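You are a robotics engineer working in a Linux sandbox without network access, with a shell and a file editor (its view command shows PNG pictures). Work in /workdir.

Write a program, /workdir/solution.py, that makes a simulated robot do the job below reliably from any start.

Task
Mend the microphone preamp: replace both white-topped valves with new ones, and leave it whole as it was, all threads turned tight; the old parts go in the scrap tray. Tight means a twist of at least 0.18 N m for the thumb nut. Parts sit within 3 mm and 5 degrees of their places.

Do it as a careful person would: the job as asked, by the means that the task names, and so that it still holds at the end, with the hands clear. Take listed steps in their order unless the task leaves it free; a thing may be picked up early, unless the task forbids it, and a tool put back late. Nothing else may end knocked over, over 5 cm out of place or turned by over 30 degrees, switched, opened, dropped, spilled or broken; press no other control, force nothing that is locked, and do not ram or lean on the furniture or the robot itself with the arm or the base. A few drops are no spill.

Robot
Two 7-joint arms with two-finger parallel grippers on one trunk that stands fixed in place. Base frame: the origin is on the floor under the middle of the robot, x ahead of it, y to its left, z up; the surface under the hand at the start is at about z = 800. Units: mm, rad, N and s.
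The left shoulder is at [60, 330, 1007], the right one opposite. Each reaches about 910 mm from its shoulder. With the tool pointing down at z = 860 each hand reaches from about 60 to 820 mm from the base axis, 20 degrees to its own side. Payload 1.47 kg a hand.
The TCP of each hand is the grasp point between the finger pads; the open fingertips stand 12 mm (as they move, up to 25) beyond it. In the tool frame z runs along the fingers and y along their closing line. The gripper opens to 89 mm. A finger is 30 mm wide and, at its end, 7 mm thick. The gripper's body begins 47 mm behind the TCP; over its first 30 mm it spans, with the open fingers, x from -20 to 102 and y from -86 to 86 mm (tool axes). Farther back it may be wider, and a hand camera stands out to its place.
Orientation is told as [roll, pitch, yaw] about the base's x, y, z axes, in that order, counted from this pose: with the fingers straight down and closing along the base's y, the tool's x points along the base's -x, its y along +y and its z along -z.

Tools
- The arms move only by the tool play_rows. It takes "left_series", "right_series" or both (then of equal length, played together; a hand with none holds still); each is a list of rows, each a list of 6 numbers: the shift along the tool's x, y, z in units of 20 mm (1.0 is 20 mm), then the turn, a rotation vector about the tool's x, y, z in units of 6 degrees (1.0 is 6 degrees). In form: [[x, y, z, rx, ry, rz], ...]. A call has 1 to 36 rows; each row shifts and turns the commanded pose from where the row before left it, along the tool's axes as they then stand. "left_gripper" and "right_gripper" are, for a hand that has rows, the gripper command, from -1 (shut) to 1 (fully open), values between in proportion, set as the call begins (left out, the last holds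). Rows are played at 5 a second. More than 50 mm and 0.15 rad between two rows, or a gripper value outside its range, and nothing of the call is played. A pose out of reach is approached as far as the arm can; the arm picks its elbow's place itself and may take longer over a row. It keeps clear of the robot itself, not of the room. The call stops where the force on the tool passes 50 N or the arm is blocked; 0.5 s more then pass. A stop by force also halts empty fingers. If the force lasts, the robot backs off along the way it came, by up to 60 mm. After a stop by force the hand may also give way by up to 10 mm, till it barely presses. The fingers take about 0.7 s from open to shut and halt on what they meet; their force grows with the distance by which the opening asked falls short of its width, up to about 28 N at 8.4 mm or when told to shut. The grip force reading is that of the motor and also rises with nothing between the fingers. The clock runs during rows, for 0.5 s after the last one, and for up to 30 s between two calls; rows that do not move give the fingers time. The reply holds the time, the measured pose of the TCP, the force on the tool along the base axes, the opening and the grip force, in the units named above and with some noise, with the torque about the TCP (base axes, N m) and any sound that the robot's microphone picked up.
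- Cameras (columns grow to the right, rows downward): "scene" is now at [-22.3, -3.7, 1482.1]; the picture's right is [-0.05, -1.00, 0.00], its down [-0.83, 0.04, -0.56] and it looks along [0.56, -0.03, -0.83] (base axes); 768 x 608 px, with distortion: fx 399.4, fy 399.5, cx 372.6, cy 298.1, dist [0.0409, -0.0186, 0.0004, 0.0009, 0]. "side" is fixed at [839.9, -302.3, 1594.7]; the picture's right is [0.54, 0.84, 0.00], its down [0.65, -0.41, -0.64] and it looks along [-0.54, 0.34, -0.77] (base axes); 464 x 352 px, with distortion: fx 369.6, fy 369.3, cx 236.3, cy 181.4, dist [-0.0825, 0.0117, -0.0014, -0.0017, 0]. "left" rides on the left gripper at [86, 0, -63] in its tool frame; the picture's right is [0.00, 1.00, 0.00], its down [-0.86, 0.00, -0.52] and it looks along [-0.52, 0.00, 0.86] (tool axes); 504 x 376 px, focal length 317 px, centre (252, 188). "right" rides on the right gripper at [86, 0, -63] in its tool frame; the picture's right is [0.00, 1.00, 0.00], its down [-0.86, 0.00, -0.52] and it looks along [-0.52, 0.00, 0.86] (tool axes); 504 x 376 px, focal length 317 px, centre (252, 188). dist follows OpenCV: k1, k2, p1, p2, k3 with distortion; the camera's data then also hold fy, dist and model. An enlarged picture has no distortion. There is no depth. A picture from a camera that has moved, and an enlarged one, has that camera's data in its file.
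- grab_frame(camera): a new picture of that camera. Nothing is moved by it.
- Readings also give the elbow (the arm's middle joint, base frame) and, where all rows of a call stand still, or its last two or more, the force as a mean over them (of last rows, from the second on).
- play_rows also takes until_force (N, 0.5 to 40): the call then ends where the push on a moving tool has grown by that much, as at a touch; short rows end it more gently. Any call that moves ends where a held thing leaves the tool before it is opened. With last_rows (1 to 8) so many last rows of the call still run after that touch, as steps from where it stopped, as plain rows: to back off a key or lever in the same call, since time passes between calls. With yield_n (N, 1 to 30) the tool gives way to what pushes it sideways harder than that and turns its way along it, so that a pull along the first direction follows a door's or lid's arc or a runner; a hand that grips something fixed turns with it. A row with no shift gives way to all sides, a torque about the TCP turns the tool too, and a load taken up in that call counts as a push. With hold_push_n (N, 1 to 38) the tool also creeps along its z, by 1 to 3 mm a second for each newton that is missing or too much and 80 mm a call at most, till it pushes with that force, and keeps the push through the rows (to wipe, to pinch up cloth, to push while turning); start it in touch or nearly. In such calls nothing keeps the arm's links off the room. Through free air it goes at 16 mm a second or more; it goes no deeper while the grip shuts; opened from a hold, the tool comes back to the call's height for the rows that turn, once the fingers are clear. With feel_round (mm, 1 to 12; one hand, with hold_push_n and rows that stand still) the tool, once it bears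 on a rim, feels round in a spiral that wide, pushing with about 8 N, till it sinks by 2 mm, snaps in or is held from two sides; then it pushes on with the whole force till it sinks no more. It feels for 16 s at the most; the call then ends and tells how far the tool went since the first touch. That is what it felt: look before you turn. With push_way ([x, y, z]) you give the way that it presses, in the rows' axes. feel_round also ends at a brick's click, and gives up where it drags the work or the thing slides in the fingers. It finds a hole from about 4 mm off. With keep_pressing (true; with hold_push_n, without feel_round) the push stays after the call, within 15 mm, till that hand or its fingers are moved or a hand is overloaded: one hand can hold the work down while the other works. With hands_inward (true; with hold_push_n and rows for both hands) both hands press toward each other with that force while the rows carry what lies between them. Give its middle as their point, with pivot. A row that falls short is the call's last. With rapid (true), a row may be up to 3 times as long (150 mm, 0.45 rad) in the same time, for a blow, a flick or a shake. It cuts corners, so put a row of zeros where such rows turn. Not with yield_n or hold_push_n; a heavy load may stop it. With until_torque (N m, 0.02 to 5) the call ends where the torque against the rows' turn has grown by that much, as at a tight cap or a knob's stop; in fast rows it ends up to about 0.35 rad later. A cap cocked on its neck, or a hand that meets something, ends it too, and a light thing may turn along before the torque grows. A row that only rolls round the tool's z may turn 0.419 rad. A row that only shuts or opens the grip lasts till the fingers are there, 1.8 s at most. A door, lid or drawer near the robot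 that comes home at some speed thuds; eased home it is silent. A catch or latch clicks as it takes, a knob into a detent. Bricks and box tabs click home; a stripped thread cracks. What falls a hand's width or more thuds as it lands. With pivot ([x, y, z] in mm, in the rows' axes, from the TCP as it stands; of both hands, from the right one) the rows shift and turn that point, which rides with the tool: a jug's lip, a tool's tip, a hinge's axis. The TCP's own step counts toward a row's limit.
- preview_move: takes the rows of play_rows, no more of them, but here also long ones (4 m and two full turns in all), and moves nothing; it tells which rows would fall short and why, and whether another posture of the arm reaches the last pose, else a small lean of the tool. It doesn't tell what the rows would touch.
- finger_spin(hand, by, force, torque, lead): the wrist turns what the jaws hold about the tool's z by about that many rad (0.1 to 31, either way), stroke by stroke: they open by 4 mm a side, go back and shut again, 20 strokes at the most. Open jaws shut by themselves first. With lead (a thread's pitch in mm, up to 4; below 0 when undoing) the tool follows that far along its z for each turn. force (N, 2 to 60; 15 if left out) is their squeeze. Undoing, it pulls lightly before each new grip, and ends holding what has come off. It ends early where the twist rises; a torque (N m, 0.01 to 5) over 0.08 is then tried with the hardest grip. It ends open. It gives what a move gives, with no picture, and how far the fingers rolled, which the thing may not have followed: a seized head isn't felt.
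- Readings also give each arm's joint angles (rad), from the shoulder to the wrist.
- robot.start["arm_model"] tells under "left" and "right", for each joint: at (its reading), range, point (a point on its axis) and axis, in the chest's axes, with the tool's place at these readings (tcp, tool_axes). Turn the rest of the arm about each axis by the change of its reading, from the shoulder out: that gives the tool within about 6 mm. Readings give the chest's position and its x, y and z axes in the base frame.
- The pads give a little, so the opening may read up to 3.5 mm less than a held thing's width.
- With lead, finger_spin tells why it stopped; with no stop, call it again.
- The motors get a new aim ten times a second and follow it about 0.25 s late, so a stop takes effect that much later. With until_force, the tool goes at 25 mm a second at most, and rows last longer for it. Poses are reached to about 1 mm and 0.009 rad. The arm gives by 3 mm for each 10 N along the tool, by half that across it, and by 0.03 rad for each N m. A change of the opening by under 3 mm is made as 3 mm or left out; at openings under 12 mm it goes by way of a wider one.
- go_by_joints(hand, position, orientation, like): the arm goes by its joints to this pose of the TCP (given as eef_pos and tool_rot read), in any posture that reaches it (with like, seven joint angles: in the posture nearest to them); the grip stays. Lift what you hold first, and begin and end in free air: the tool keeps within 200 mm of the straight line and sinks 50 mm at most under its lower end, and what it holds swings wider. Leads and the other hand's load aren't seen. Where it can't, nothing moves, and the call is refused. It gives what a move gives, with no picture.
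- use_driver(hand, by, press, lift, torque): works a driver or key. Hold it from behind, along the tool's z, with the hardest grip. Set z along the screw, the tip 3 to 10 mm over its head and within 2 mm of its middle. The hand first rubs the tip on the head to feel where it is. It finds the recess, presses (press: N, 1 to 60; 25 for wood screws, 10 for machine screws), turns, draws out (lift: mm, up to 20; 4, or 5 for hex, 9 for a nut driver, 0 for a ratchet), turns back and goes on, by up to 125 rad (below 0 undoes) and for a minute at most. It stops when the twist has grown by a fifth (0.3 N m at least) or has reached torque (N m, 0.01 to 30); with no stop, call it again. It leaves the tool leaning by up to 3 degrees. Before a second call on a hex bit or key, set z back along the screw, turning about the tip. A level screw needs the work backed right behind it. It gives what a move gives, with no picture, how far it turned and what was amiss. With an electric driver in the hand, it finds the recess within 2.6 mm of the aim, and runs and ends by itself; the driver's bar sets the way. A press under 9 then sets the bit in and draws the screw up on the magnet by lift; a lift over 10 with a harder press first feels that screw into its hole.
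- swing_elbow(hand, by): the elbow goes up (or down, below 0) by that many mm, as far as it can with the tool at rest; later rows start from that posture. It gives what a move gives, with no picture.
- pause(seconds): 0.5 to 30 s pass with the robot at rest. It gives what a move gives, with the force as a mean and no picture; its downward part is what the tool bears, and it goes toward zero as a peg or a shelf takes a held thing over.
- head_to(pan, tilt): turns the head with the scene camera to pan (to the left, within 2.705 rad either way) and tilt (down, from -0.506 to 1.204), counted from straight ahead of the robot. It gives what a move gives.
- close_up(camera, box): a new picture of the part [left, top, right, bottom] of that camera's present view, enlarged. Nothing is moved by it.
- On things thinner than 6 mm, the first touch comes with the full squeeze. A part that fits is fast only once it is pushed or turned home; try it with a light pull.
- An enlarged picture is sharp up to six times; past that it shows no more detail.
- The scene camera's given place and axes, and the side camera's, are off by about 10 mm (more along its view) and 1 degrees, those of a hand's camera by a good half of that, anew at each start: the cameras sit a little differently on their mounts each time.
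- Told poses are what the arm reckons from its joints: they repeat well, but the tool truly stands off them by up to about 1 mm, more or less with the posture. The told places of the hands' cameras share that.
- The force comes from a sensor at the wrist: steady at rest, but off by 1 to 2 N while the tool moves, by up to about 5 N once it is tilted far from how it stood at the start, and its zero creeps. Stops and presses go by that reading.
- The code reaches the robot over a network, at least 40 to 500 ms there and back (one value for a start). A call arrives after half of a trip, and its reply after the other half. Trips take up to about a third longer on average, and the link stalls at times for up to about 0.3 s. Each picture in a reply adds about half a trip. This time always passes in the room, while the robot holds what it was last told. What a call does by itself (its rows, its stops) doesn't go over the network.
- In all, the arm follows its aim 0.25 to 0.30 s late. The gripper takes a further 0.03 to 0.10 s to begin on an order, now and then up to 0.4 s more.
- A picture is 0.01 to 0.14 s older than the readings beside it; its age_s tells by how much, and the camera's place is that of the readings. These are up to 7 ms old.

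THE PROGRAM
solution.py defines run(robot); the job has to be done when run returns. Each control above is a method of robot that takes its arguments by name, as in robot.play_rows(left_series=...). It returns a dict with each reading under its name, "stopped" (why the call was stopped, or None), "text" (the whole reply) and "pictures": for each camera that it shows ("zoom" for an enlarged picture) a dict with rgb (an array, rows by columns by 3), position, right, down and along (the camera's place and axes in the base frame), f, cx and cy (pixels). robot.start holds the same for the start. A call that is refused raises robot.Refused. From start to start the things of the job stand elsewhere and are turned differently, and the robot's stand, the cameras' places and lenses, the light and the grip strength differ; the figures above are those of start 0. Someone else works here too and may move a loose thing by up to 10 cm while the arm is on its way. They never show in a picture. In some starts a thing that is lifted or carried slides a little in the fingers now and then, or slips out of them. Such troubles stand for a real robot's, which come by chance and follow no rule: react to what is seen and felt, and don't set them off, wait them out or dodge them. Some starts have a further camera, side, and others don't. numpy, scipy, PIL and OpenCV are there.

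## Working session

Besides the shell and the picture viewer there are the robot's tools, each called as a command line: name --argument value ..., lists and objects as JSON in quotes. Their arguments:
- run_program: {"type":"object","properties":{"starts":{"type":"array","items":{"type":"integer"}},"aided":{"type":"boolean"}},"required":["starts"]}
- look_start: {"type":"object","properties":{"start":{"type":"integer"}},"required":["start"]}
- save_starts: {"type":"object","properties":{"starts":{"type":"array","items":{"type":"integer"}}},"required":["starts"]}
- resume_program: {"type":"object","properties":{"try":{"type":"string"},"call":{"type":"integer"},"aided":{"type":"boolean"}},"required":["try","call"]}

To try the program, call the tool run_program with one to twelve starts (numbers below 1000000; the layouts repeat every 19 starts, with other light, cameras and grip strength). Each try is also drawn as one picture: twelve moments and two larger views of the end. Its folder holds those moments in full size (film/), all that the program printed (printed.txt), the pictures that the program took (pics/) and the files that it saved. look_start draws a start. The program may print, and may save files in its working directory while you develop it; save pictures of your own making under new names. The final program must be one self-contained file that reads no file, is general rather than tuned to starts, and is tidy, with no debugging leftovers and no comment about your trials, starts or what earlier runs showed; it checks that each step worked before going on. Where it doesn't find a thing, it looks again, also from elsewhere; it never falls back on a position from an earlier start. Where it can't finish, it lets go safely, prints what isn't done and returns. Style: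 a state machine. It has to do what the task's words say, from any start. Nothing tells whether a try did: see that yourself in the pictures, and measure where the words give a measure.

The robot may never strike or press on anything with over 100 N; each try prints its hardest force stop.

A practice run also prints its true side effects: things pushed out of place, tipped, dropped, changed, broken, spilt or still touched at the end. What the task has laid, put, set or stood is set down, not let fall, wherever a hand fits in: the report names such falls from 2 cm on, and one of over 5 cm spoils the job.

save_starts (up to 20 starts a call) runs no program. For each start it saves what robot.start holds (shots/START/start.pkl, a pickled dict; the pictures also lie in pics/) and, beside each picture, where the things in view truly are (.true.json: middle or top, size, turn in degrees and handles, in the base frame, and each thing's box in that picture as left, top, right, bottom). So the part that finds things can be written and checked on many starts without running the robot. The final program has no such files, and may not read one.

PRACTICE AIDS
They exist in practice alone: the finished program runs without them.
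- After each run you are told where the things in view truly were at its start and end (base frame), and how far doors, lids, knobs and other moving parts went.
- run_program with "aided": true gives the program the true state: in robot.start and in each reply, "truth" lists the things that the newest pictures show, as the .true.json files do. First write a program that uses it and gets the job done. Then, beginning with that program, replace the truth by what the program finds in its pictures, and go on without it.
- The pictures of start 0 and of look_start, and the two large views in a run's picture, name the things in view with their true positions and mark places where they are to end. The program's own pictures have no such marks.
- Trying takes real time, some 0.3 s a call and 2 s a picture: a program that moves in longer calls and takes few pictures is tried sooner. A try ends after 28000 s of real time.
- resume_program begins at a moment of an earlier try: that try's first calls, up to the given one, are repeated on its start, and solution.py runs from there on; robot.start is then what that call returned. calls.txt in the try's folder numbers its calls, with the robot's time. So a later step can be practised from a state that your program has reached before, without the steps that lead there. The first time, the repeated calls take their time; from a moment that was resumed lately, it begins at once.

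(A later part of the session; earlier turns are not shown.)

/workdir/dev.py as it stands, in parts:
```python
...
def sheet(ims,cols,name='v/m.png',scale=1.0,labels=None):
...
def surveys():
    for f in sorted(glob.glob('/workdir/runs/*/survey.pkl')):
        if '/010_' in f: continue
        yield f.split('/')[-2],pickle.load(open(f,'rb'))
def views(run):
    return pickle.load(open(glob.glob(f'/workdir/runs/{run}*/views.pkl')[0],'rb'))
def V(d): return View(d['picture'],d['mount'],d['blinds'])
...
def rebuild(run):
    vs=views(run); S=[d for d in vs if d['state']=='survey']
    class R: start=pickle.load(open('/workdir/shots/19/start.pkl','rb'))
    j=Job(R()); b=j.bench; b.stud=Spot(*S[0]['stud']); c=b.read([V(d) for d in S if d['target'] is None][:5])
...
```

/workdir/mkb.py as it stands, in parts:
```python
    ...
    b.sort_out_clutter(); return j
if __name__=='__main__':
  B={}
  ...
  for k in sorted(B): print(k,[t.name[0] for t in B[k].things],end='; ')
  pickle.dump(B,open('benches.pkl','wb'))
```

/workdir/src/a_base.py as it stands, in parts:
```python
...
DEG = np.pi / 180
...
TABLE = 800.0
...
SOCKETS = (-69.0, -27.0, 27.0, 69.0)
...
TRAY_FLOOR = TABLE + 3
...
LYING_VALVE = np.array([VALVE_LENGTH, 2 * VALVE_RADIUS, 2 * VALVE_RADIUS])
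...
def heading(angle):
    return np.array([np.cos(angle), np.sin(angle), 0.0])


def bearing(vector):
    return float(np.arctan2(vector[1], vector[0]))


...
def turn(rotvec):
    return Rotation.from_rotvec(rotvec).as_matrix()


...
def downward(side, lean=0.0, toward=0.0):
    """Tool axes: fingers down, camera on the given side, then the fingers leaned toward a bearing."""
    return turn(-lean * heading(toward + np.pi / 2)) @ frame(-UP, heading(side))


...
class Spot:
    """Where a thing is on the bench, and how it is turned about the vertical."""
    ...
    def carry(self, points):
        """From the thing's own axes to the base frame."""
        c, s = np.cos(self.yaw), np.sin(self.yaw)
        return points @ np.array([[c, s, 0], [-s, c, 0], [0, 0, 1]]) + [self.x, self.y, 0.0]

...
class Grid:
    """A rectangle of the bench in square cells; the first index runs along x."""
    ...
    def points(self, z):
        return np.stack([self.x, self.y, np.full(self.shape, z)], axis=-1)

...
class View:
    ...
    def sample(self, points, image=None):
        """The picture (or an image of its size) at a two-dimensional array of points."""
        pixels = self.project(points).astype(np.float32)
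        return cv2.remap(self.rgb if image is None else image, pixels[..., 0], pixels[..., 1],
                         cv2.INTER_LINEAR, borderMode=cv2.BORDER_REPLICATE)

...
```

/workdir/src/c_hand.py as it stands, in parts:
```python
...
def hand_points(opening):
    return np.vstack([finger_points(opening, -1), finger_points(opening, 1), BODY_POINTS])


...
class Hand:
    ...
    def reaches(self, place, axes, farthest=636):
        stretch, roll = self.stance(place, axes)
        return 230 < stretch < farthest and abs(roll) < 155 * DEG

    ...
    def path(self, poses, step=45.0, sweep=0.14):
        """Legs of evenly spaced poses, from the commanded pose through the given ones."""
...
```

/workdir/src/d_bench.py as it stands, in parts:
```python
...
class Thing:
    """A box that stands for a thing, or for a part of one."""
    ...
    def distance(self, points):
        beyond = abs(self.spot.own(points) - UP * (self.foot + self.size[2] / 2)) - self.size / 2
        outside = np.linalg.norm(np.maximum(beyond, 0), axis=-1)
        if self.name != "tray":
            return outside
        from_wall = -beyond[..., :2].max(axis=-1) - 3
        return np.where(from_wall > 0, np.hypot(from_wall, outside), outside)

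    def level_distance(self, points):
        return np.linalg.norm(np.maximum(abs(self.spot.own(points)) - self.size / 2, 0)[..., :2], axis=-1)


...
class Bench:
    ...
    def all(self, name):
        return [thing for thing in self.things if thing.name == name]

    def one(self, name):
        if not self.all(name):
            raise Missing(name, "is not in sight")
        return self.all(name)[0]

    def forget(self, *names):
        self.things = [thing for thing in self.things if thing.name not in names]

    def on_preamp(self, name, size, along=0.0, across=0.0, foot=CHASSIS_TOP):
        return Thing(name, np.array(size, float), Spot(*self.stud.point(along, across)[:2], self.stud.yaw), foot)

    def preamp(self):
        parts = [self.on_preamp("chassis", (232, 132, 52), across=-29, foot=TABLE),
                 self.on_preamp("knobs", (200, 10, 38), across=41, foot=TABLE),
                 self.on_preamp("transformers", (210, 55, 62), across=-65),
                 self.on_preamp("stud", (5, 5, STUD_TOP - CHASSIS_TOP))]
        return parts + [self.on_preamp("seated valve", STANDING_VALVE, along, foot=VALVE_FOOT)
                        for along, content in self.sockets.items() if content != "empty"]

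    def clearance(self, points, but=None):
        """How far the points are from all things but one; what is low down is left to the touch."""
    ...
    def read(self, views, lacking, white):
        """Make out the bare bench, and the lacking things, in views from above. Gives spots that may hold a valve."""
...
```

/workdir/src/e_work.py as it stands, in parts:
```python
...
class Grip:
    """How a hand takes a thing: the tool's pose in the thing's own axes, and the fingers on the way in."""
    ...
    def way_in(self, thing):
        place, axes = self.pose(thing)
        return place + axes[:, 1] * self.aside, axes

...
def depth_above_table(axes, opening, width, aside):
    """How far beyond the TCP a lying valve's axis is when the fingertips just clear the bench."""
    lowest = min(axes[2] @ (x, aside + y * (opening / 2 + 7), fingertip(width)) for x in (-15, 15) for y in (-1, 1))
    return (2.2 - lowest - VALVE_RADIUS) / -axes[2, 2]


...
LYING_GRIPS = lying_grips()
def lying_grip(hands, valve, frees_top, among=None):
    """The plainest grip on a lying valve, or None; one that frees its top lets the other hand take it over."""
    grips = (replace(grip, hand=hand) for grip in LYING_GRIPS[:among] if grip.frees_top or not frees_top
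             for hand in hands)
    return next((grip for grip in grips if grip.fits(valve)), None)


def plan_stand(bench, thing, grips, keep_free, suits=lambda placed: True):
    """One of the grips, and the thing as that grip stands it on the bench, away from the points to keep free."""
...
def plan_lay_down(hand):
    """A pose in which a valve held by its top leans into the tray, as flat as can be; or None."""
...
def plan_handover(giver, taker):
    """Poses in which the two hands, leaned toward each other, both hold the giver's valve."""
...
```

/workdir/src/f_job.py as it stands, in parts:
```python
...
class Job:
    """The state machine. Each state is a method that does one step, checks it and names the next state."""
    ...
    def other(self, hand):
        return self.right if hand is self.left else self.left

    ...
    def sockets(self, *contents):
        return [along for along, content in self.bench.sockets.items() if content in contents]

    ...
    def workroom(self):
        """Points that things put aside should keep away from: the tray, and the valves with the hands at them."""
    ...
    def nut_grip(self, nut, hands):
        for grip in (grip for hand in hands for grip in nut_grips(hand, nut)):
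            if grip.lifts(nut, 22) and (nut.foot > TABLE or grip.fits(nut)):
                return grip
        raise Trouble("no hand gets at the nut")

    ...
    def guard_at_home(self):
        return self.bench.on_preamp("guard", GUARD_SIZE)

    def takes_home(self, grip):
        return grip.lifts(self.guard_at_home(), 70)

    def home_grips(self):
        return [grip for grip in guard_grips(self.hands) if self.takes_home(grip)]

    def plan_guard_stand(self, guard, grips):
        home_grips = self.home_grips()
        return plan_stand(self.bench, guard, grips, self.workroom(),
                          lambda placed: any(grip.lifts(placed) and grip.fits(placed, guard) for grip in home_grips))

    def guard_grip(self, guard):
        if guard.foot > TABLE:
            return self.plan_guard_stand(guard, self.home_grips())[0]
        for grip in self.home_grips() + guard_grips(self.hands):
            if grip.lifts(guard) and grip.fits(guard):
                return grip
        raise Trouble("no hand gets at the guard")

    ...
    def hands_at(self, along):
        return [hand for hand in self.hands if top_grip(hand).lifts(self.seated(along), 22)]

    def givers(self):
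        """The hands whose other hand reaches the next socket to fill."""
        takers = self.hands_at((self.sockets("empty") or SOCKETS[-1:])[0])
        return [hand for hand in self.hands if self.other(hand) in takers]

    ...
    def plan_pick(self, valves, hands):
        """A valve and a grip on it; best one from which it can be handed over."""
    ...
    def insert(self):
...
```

```bash
cd /workdir && cat > plan.py <<'EOF'
from dev import *
import time,sys,copy
class R: start=pickle.load(open('/workdir/shots/19/start.pkl','rb'))
def job_for(b):
    j=Job(R()); j.bench=b
    for h in j.hands: h.bench=b
    return j
def describe(g): return f"{g.hand.name[0]}{[k for k,x in enumerate(LYING_GRIPS) if x.place is g.place][0]}{'F' if g.frees_top else ''}o{g.opening}"
def dry(b,out):
    j=job_for(b); P=lambda t:f"({t.spot.x:.0f},{t.spot.y:.0f},{t.spot.yaw/DEG:.0f})"
    out.append(f"stud({b.stud.x:.0f},{b.stud.y:.0f})")
    nut=b.one('nut'); guard=b.one('guard'); g=j.nut_grip(nut,j.hands); b.things.remove(nut)
    keep=np.vstack([j.workroom(),j.plan_guard_stand(guard,j.home_grips())[1].points()])
    nut=plan_stand(b,nut,[g],keep)[1]; b.things.append(nut); out.append('nut'+g.hand.name[0]+P(nut))
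    g=j.guard_grip(guard); b.things.remove(guard); guard=j.plan_guard_stand(guard,[g])[1]; b.things.append(guard); out.append('guard'+g.hand.name[0]+P(guard))
    b.sockets=dict(zip(SOCKETS,('sound','old','sound','old')))
    for along in (-27,69):
        h=next(h for h in j.hands_at(along) if plan_lay_down(h) is not None); p,a=plan_lay_down(h); b.sockets[along]='empty'
        c=p+a[:,2]*54-heading(bearing(a[:,2]))*26; b.scrap=np.vstack([b.scrap,Thing('v',LYING_VALVE,Spot(*c[:2],bearing(a[:,2])),TRAY_FLOOR).points()])
        out.append(f"pull{h.name[0]}{np.arccos(-a[2,2])/DEG:.0f}")
    for along in (-27,69):
        for _ in range(3):
            v,g=j.plan_pick(b.all('valve'),j.hands); b.things.remove(v); out.append('pick'+P(v)+describe(g)); g.hand.grip=g
            if g.frees_top and g.hand in j.givers(): break
            giv=j.givers(); v=plan_stand(b,v,[g],j.workroom(),lambda placed: lying_grip(giv,placed,True,among=30) is not None)[1]; b.things.append(v)
        gp,tp=plan_handover(g.hand,j.other(g.hand)); out.append(f"ho{np.rint(gp[0]).astype(int).tolist()}".replace(' ','')); b.sockets[along]='sound'
    g=j.guard_grip(guard); out.append('back'+g.hand.name[0]+str(j.takes_home(g))[0]); b.things.remove(guard); b.things.append(j.guard_at_home())
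    out.append('nut'+j.nut_grip(nut,j.hands).hand.name[0])
if __name__=='__main__':
    B=pickle.load(open('benches.pkl','rb'))
    for k in sorted(B):
        if len(sys.argv)>1 and str(k) not in sys.argv[1:]: continue
        t=time.time(); out=[]
        try: dry(B[k],out)
        except (Trouble,StopIteration) as e: out.append('!!! '+repr(e))
        print(k,' '.join(out),f'{time.time()-t:.0f}s',flush=True)
EOF
time python plan.py
```

```text
0 stud(387,-43) nutl(528,33,0) guardl(784,89,0) pulll38 pulll30 pick(486,116,17)l0Fo34 ho[470,44,956] pick(658,7,-14)l1843Fo30 ho[520,91,956] backlT nutl 7s
1 stud(517,-94) nutl(680,54,-90) guardr(752,-122,15) pulll45 pulll45 pick(671,-6,-91)l2013Fo30 ho[500,3,979] pick(568,-21,-19)l2108o68 pick(720,-10,90)r11Fo34 ho[600,-66,938] backrT nutl 35s
2 stud(536,-4) nutl(352,-48,-90) guardl(688,72,-60) pulll45 pulll45 pick(329,39,168)l332Fo32 ho[500,84,961] pick(392,48,134)r129o32 pick(376,-8,-180)l20Fo34 ho[600,120,940] backlT nutl 19s
3 stud(489,-43) nutl(712,105,0) guardl(664,41,-15) pulll45 pulll45 pick(332,-33,83)l581Fo32 ho[589,3,942] pick(284,-90,52)l20Fo34 ho[589,1,940] backlT nutl 8s
4 stud(409,-35) nutl(680,97,0) guardr(760,-55,15) pulll38 pulll38 pick(595,46,-133)l0Fo34 ho[470,53,956] pick(554,-58,-146)l6Fo34 ho[470,55,954] backrT nutl 4s
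5 stud(374,61) nutl(640,161,0) guardl(608,41,30) pulll38 pullr30 pick(433,214,-38)l11Fo34 ho[520,113,918] pick(543,151,-111)l0Fo34 ho[520,148,916] backlT nutl 6s
6 stud(414,-144) nutl(568,-84,0) guardl(624,-4,0) pulll45 pulll30 pick(685,-159,-107)r161Fo32 ho[520,-115,938] pick(460,29,41)l0Fo34 ho[420,-56,956] backlT nutl 5s
7 stud(516,-94) nutl(648,-34,120) guardr(864,-122,0) pulll45 pulll45 pick(691,61,27)l0Fo34 ho[500,-6,956] pick(666,-92,-101)r28Fo29 ho[600,-19,918] backrT !!! Trouble('no hand gets at the nut') 7s
8 stud(445,-36) nutl(608,16,0) guardr(664,-64,0) pulll45 pulll38 pick(558,121,-23)l11Fo34 ho[545,95,958] pick(647,92,-51)l0Fo34 ho[445,51,956] backrT nutl 6s
9 stud(515,-43) nutl(712,105,90) guardr(824,-71,0) pulll45 pulll45 pick(681,32,164)l7Fo34 ho[500,42,958] pick(743,13,-130)l191Fo34 ho[500,49,961] backrT nutl 4s
10 stud(495,-94) nutl(656,54,0) guardr(656,-42,-30) pulll45 pulll45 pick(456,75,158)r717Fo29 ho[595,-64,923] pick(304,-82,73)l0Fo34 ho[495,-6,956] backrT nutl 8s
11 stud(531,15) !!! Trouble('there is no room for the nut') 5s
12 stud(416,6) nutl(592,-62,0) guardr(728,42,75) pulll30 pulll38 pick(593,92,37)l1961Fo30 ho[520,55,941] pick(593,26,-91)l0Fo34 ho[470,94,956] backrT nutl 10s
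13 stud(516,-43) nutl(672,9,0) guardr(744,-71,0) pulll45 pulll45 pick(698,96,106)l0Fo34 ho[500,44,956] pick(621,135,141)l815Fo29 ho[600,5,945] backrT nutl 6s
14 stud(452,22) nutl(688,138,0) guardl(688,-22,15) pulll45 pulll30 pick(620,105,83)l0Fo34 ho[452,110,956] !!! Trouble('no hand gets at the valve') 39s
16 stud(564,-94) nutl(688,54,-90) guardr(752,-98,75) pulll45 pullr45 pick(726,88,-22)l55Fo32 ho[500,-7,956] pick(633,49,147)r112o29 !!! Trouble('there is no room for the valve') 9s
17 stud(400,13) nutl(464,145,0) guardr(728,41,60) pulll38 pulll38 pick(614,145,128)l75Fo32 ho[470,102,954] pick(562,25,75)l10Fo34 ho[520,139,938] backrT nutl 4s
18 stud(525,-102) nutl(376,-74,60) guardr(760,-122,0) pulll45 pullr45 pick(553,57,1)l0Fo34 ho[500,-15,956] pick(654,-5,66)l1058o32 pick(712,30,90)l10Fo34 ho[450,25,938] backrT !!! Trouble('no hand gets at the nut') 16s
real	3m19.654s
user	3m18.144s
sys	0m0.667s
```

```bash
cd /workdir && cat > maps.py <<'EOF'
from dev import *
import sys
def draw(b,extra=()):
    im=np.dstack([b.free*110+b.top*40+(b.from_clutter==0)*140,b.free*110+b.top*40,b.free*110+b.top*40]).astype(float); P=b.grid.points(0)
    for th in b.preamp()+b.things: im[th.level_distance(P)==0]=(255,255,255) if th.name=='valve' else (0,90,255)
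    for th in extra: im[th.level_distance(P)==0]=(0,200,0) if th.name=='guard' else (255,200,0)
    return im[::-1,::-1]
if __name__=='__main__':
    B=pickle.load(open('benches.pkl','rb')); K=[int(k) for k in sys.argv[1:]] or sorted(B); sheet([draw(B[k]) for k in K],min(len(K),6),labels=K,scale=1)
EOF
python maps.py 1 7 11 14 16 18 2 3 5 10 12 13
```

```text
(no output)
```

View /workdir/v/m.png

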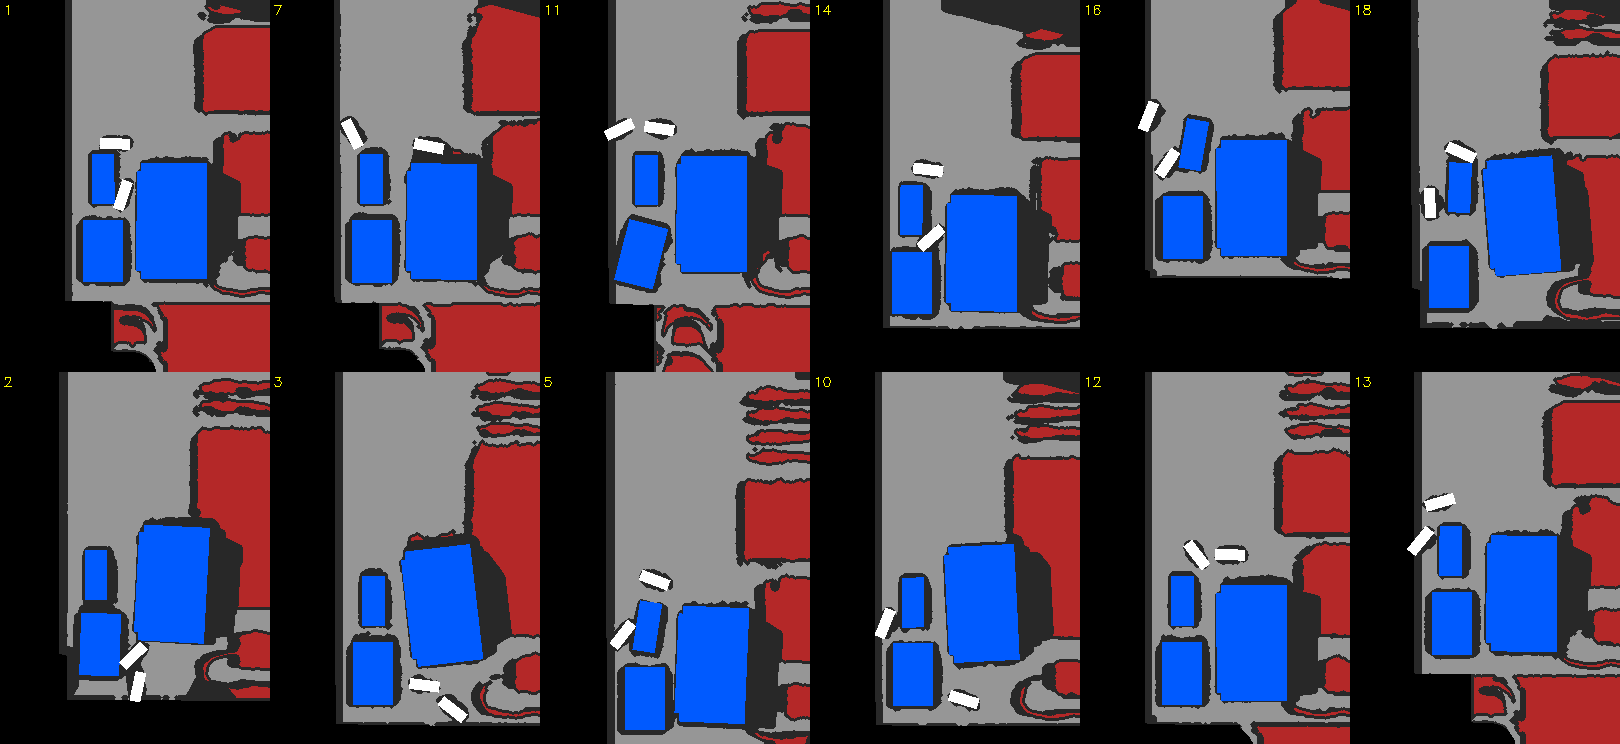

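```bash
cd /workdir && cat > t9.py <<'EOF'
from plan import *
B=pickle.load(open('benches.pkl','rb'))
for k,vi in ((14,None),(1,None),(16,None)):
    b=B[k]; j=job_for(b); b.forget('guard','nut')
    for v in b.all('valve'):
        res=[]
        for i,g in enumerate(LYING_GRIPS):
            p,a=g.way_in(v)
            hs=[h.name[0] for h in j.hands if h.reaches(p,a)]
            if not hs: continue
            pts=hand_points(g.opening)@a.T+p
            d=[(t.distance(pts).min(),t.name) for t in b.preamp()+b.things if t is not v]
            res.append((min(d)[0]-g.margin,min(d),i,hs,g.opening,g.aside,g.frees_top,round(np.arccos(-a[2,2])/DEG)))
        res.sort(key=lambda r:-r[0]); print(k,v.spot,len(res))
        for r in res[:3]: print('   ',np.round(r[0],1),np.round(r[1][0],1),r[1][1],*r[2:])
        res.sort(key=lambda r:-r[1][0])
        for r in res[:2]: print('  *',np.round(r[0],1),np.round(r[1][0],1),r[1][1],*r[2:])
EOF
python t9.py; python - <<'EOF'
import sys; sys.path.insert(0,'/workdir')
from dev import *
ims=[]
for n,d in surveys():
    if int(n.split('start')[1])%19==14:
        W=dict(d['views']); print(W.keys()); ims=[cv2.resize(W[k]['rgb'],(504,376)) for k in W if k in('s1','s2','v0','v1')]
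        for t in d['truth'].values(): print(t['name'],t.get('centre'),t.get('size'),t.get('yaw'))
sheet(ims,2)
EOF
```

```text
14 Spot(x=np.float64(619.5823414307391), y=np.float64(105.24155214089605), yaw=np.float64(1.4504065548591063)) 2724
    25.4 27.4 holder 1956 ['l'] 68 0.0 False 0
    24.9 26.9 holder 2106 ['l'] 68 0.0 False 10
    23.6 27.6 holder 1774 ['l'] 72 0.0 False 0
  * 23.6 27.6 holder 1774 ['l'] 72 0.0 False 0
  * 25.4 27.4 holder 1956 ['l'] 68 0.0 False 0
14 Spot(x=np.float64(483.0067753098311), y=np.float64(99.51924480778692), yaw=np.float64(2.3024759621749356)) 2752
    -1.0 0.0 chassis 1802 ['r'] 30 3.5 True 0
    -1.0 0.0 chassis 1803 ['r'] 30 -3.5 True 0
    -1.0 0.0 holder 1804 ['r'] 30 3.5 False 0
  * -1.0 0.0 chassis 1802 ['r'] 30 3.5 True 0
  * -1.0 0.0 chassis 1803 ['r'] 30 -3.5 True 0
1 Spot(x=np.float64(568.2080602712347), y=np.float64(-20.635897052289245), yaw=np.float64(-0.3253681159117807)) 2486
    0.6 2.6 tray 2108 ['l', 'r'] 68 0.0 False 10
    0.3 1.3 holder 2666 ['l', 'r'] 30 3.5 False 31
    0.3 1.3 holder 2695 ['l', 'r'] 30 -3.5 False 31
  * 0.6 2.6 tray 2108 ['l', 'r'] 68 0.0 False 10
  * -0.1 1.9 tray 1958 ['l', 'r'] 68 0.0 False 0
1 Spot(x=np.float64(671.1859650185191), y=np.float64(-5.553394869862025), yaw=np.float64(-1.5852025645372727)) 2360
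    10.0 12.0 holder 1957 ['l', 'r'] 68 0.0 False 0
    10.0 12.0 holder 1958 ['l', 'r'] 68 0.0 False 0
    8.9 10.9 holder 2107 ['l', 'r'] 68 0.0 False 10
  * 8.0 12.0 holder 1775 ['l', 'r'] 72 0.0 False 0
  * 8.0 12.0 holder 1776 ['l', 'r'] 72 0.0 False 0
16 Spot(x=np.float64(726.2925033408952), y=np.float64(87.78957609831936), yaw=np.float64(-0.38397056287468345)) 916
    53.0 54.0 holder 2369 ['l'] 30 -3.5 False 21
    51.6 52.6 holder 2097 ['l'] 30 -3.5 False 13
    51.2 52.2 holder 2203 ['l'] 30 -3.5 False 13
  * 53.0 54.0 holder 2369 ['l'] 30 -3.5 False 21
  * 50.6 53.1 holder 1237 ['l'] 32 -3.5 False 21
16 Spot(x=np.float64(632.856467670426), y=np.float64(49.398159073389074), yaw=np.float64(2.5582203135708017)) 1782
    12.3 13.3 holder 2578 ['l', 'r'] 30 3.5 False 41
    12.3 13.3 holder 2623 ['l', 'r'] 30 -3.5 False 41
    12.0 13.0 tray 2654 ['l', 'r'] 30 3.5 False 41
  * 12.3 13.3 holder 2578 ['l', 'r'] 30 3.5 False 41
  * 12.3 13.3 holder 2623 ['l', 'r'] 30 -3.5 False 41
dict_keys(['left0', 'left1', 'left2', 'left3', 'left4', 'left5', 'left6', 's0', 's1', 's2', 's3', 'v0', 'w0', 'v1', 'w1', 'right0', 'right1', 'right2', 'right3', 'right4', 'right5', 'right6'])
microphone preamp [453.0, -2.0, 869.0] [230.0, 141.0, 138.0] 180.0
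valve guard [453.0, 22.0, 889.0] [185.0, 51.0, 75.0] 180.0
silver-topped valve [620.0, 105.0, 811.0] [22.0, 22.0, 60.0] 83.0
silver-topped valve [484.0, 99.0, 811.0] [22.0, 22.0, 60.0] 131.0
thumb nut [453.0, 22.0, 934.0] [27.0, 27.0, 15.0] 180.0
soldering iron [402.0, -252.0, 841.0] [183.0, 18.0, 18.0] -90.0
scrap tray [394.0, 137.0, 815.0] [125.0, 80.0, 30.0] 180.0
soldering iron cord [347.0, -220.0, 809.0] None None
soldering iron rest [400.0, -250.0, 825.0] [170.0, 60.0, 50.0] -90.0
circuit board [560.0, -170.0, 850.0] [120.0, 80.0, 16.0] 180.0
circuit board holder [560.0, -170.0, 823.0] [160.0, 100.0, 47.0] 180.0
valve holder [539.0, 136.0, 808.0] [100.0, 45.0, 16.0] 180.0
tip temperature knob [402.0, -401.0, 846.0] None None
soldering station power switch [470.0, -399.0, 841.0] None None
solder wire reel [590.0, -268.0, 831.0] [60.0, 110.0, 46.0] -90.0
soldering station [430.0, -480.0, 857.0] [140.0, 140.0, 115.0] 180.0
lead tester test button [760.0, -140.0, 856.0] None None
white-topped valve [426.0, 22.0, 884.0] [22.0, 22.0, 60.0] 180.0
lead tester [760.0, -145.0, 826.0] [150.0, 130.0, 52.0] 180.0
red lead first plug [891.0, -115.0, 807.0] [15.0, 15.0, 63.0] -180.0
solder reel stand [615.0, -268.0, 833.0] [64.0, 70.0, 66.0] -90.0
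```

View /workdir/v/m.png

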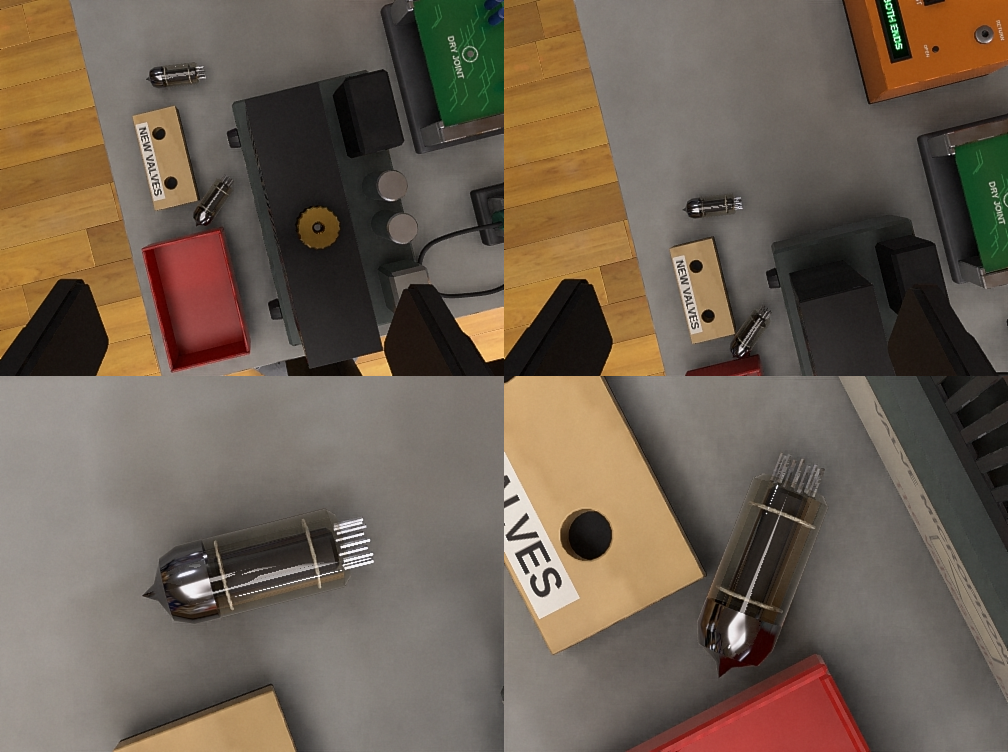

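```bash
cd /workdir && cat > t10.py <<'EOF'
from dev import *
ims=[]
for run in ('018_start51','018_start43','018_start45'):
  vs=views(run); S=[d for d in vs if d['state']=='survey' and d['target'] is None]; st=Spot(*S[0]['stud'])
  d=min(S,key=lambda d:abs(V(d).origin[0]-st.x)); g=Grid((-130,-110),(130,70),0.5)
  for z in (826,852):
    im=np.clip(V(d).sample(st.carry(g.points(z)))*1.8,0,255).astype(np.uint8).copy()
    for a in range(-120,121,20): cv2.line(im,(350,int((a+130)*2)),(360,int((a+130)*2)),(255,255,0) if a else (255,0,0))
    for a in (37,46,-95): cv2.line(im,(int((a+110)*2),0),(int((a+110)*2),30),(0,255,0))
    ims.append(im)
sheet(ims[:4],4)
EOF
python t10.py
```

```text
(no output)
```

View /workdir/v/m.png

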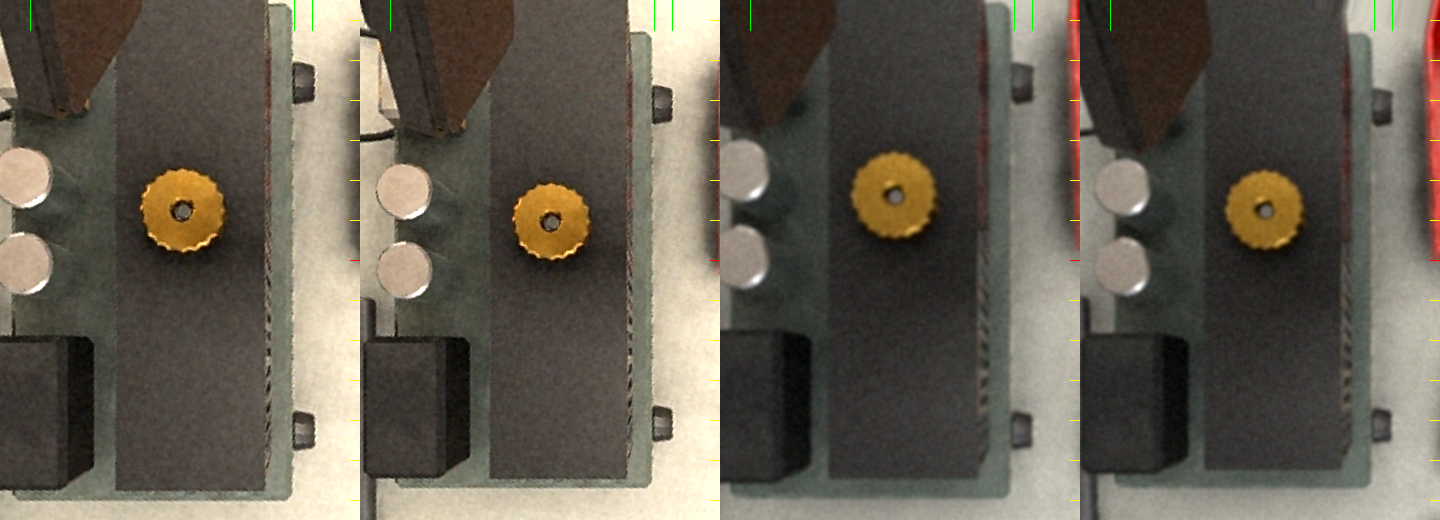

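```bash
cd /workdir && python - <<'EOF'
def sub(f,a,b,n=1):
    s=open(f).read(); assert s.count(a)>=1,(f,a); open(f,'w').write(s.replace(a,b,n))
sub('src/d_bench.py','''(232, 132, 52), across=-29, foot=TABLE),
                 self.on_preamp("knobs", (200, 10, 38), across=41, foot=TABLE),
''','''(232, 132, 52), across=-30, foot=TABLE),
                 *(self.on_preamp("knob", (24, 12, 38), along, 41, TABLE) for along in (-86, 86)),
''')
EOF
cat > t9.py <<'EOF'
from plan import *
B=pickle.load(open('benches.pkl','rb')); rng=np.random.default_rng(0)
for k,vi in ((14,1),(1,0),(0,1),(12,0),(18,0),(2,1)):
    b=B[k]; j=job_for(b); b.forget('guard','nut')
    for v in sorted(b.all('valve'),key=lambda v:b.clearance(v.points(),v))[:1]:
        res=[]
        for i in range(6000):
            hold=rng.uniform(5,46); side=rng.choice([0,np.pi]); pitch=rng.uniform(-30,30); roll=rng.uniform(-20,20); tw=rng.uniform(-25,25); aside=rng.uniform(-3,3)
            opening=np.ceil(22/np.cos(tw*DEG)+30*abs(np.tan(tw*DEG))+5+2*abs(aside))
            axes=turn([0,0,tw*DEG])@turn([roll*DEG,0,0])@turn([0,-pitch*DEG,0])@downward(side)
            depth=depth_above_table(axes,opening,opening,aside)
            if depth-10.5*abs(np.tan(pitch*DEG))>=23.5: continue
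            g=Grip(None,np.array([hold-30,0,11])-axes[:,2]*depth,axes,22,opening,0,aside)
            p,a=g.way_in(v)
            hs=[h.name[0] for h in j.hands if h.reaches(p,a)]
            if not hs: continue
            pts=hand_points(g.opening)@a.T+p
            d=min((t.distance(pts).min(),t.name) for t in b.preamp()+b.things if t is not v)
            res.append((d,np.round([hold,side,pitch,roll,tw,aside,opening]),hs))
        res.sort(key=lambda r:-r[0][0]); print(k,v.spot.xy,len(res))
        for r in res[:4]: print('   ',round(r[0][0],1),r[0][1],*r[1:])
        for r in [r for r in res if abs(r[1][4])<3][:3]: print('  *',round(r[0][0],1),r[0][1],*r[1:])
EOF
python t9.py
```

```text
14 [483.01  99.52] 4251
    3.2 seated valve [ 14.   0. -12. -12. -17.   0.  38.] ['l', 'r']
    3.1 tray [ 13.   0. -19.  -9. -17.   0.  38.] ['l', 'r']
    2.9 holder [ 12.   0. -20. -13. -12.   2.  39.] ['l', 'r']
    2.3 holder [ 11.   0. -13.   8. -20.  -1.  42.] ['l', 'r']
  * 1.4 chassis [ 13.   0. -25.  -9.  -1.  -2.  32.] ['r']
  * 1.1 chassis [ 13.   0. -15.  -6.   0.   1.  30.] ['r']
  * 0.6 chassis [14.  3.  7. 12. -0.  1. 29.] ['l', 'r']
1 [568.21 -20.64] 4129
    0.0 holder [46.  0. 24.  0. -9.  1. 34.] ['l', 'r']
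    0.0 chassis [ 40.   0.  26.   3. -15.   2.  41.] ['l', 'r']
    0.0 holder [ 8.  0. 17. -6.  1. -1. 29.] ['l', 'r']
    0.0 chassis [41.  0.  5. -8. 21.  2. 45.] ['l', 'r']
  * 0.0 holder [ 8.  0. 17. -6.  1. -1. 29.] ['l', 'r']
  * 0.0 holder [25.  3. 29. -7.  0. -3. 33.] ['r']
  * 0.0 holder [31.  0. 30.  6.  2. -1. 31.] ['l', 'r']
0 [658.38   6.52] 2763
    16.9 holder [46.  3.  9. -5. 24. -3. 48.] ['l']
    16.1 holder [45.  0. -1.  2. 24. -1. 45.] ['l', 'r']
    15.3 holder [ 44.   0. -11. -13.  23.   0.  42.] ['l']
    14.8 holder [45.  3. 13. -4. 23. -3. 47.] ['l']
  * 7.2 holder [45.  0.  2. -9. -1. -2. 32.] ['l']
  * 6.9 holder [45.  0. -8. 15. -2. -0. 29.] ['r']
  * 6.1 holder [46.  3.  4.  4. -0.  1. 30.] ['r']
12 [593.34  25.91] 4193
    35.4 chassis [ 44.   0.  -3. -14.  -4.  -3.  35.] ['l', 'r']
    35.3 chassis [ 43.   0.   6. -14.   4.   0.  30.] ['l']
    35.3 chassis [ 44.   3.  11. -13.   1.  -1.  29.] ['l']
    35.2 chassis [ 42.   0.  -0. -16.   2.   1.  31.] ['l', 'r']
  * 35.3 chassis [ 44.   3.  11. -13.   1.  -1.  29.] ['l']
  * 35.2 chassis [ 42.   0.  -0. -16.   2.   1.  31.] ['l', 'r']
  * 32.9 valve [ 39.   0.  -6. -17.   2.   0.  28.] ['l', 'r']
18 [654.01  -4.92] 3620
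    3.5 holder [ 42.   3. -25.  10.   9.  -3.  38.] ['l']
    3.1 holder [ 43.   3. -23.   8.   5.  -1.  33.] ['l']
    2.9 holder [ 44.   0. -28.   3.  -0.   1.  29.] ['l']
    2.4 holder [ 45.   3. -25.   7.  12.   0.  34.] ['l']
  * 2.9 holder [ 44.   0. -28.   3.  -0.   1.  29.] ['l']
  * 1.5 holder [ 41.   3. -24.   5.   0.   0.  28.] ['l']
  * 1.2 holder [ 40.   3. -23.   5.   1.  -3.  34.] ['l']
2 [391.52  47.93] 4242
    5.8 tray [ 22.   0.   2. -18.   2.   1.  30.] ['r']
    5.3 tray [  7.   3. -26. -11.  24.   1.  46.] ['l', 'r']
    5.2 chassis [  6.   0. -24.  -4.  21.  -0.  41.] ['l', 'r']
    4.7 tray [10.  0. -9. -5. 19.  1. 40.] ['r']
  * 5.8 tray [ 22.   0.   2. -18.   2.   1.  30.] ['r']
  * 4.5 chassis [21.  0.  0. -9. -1. -3. 33.] ['r']
  * 3.3 valve [ 19.   0. -15. -10.  -0.  -2.  31.] ['r']
```

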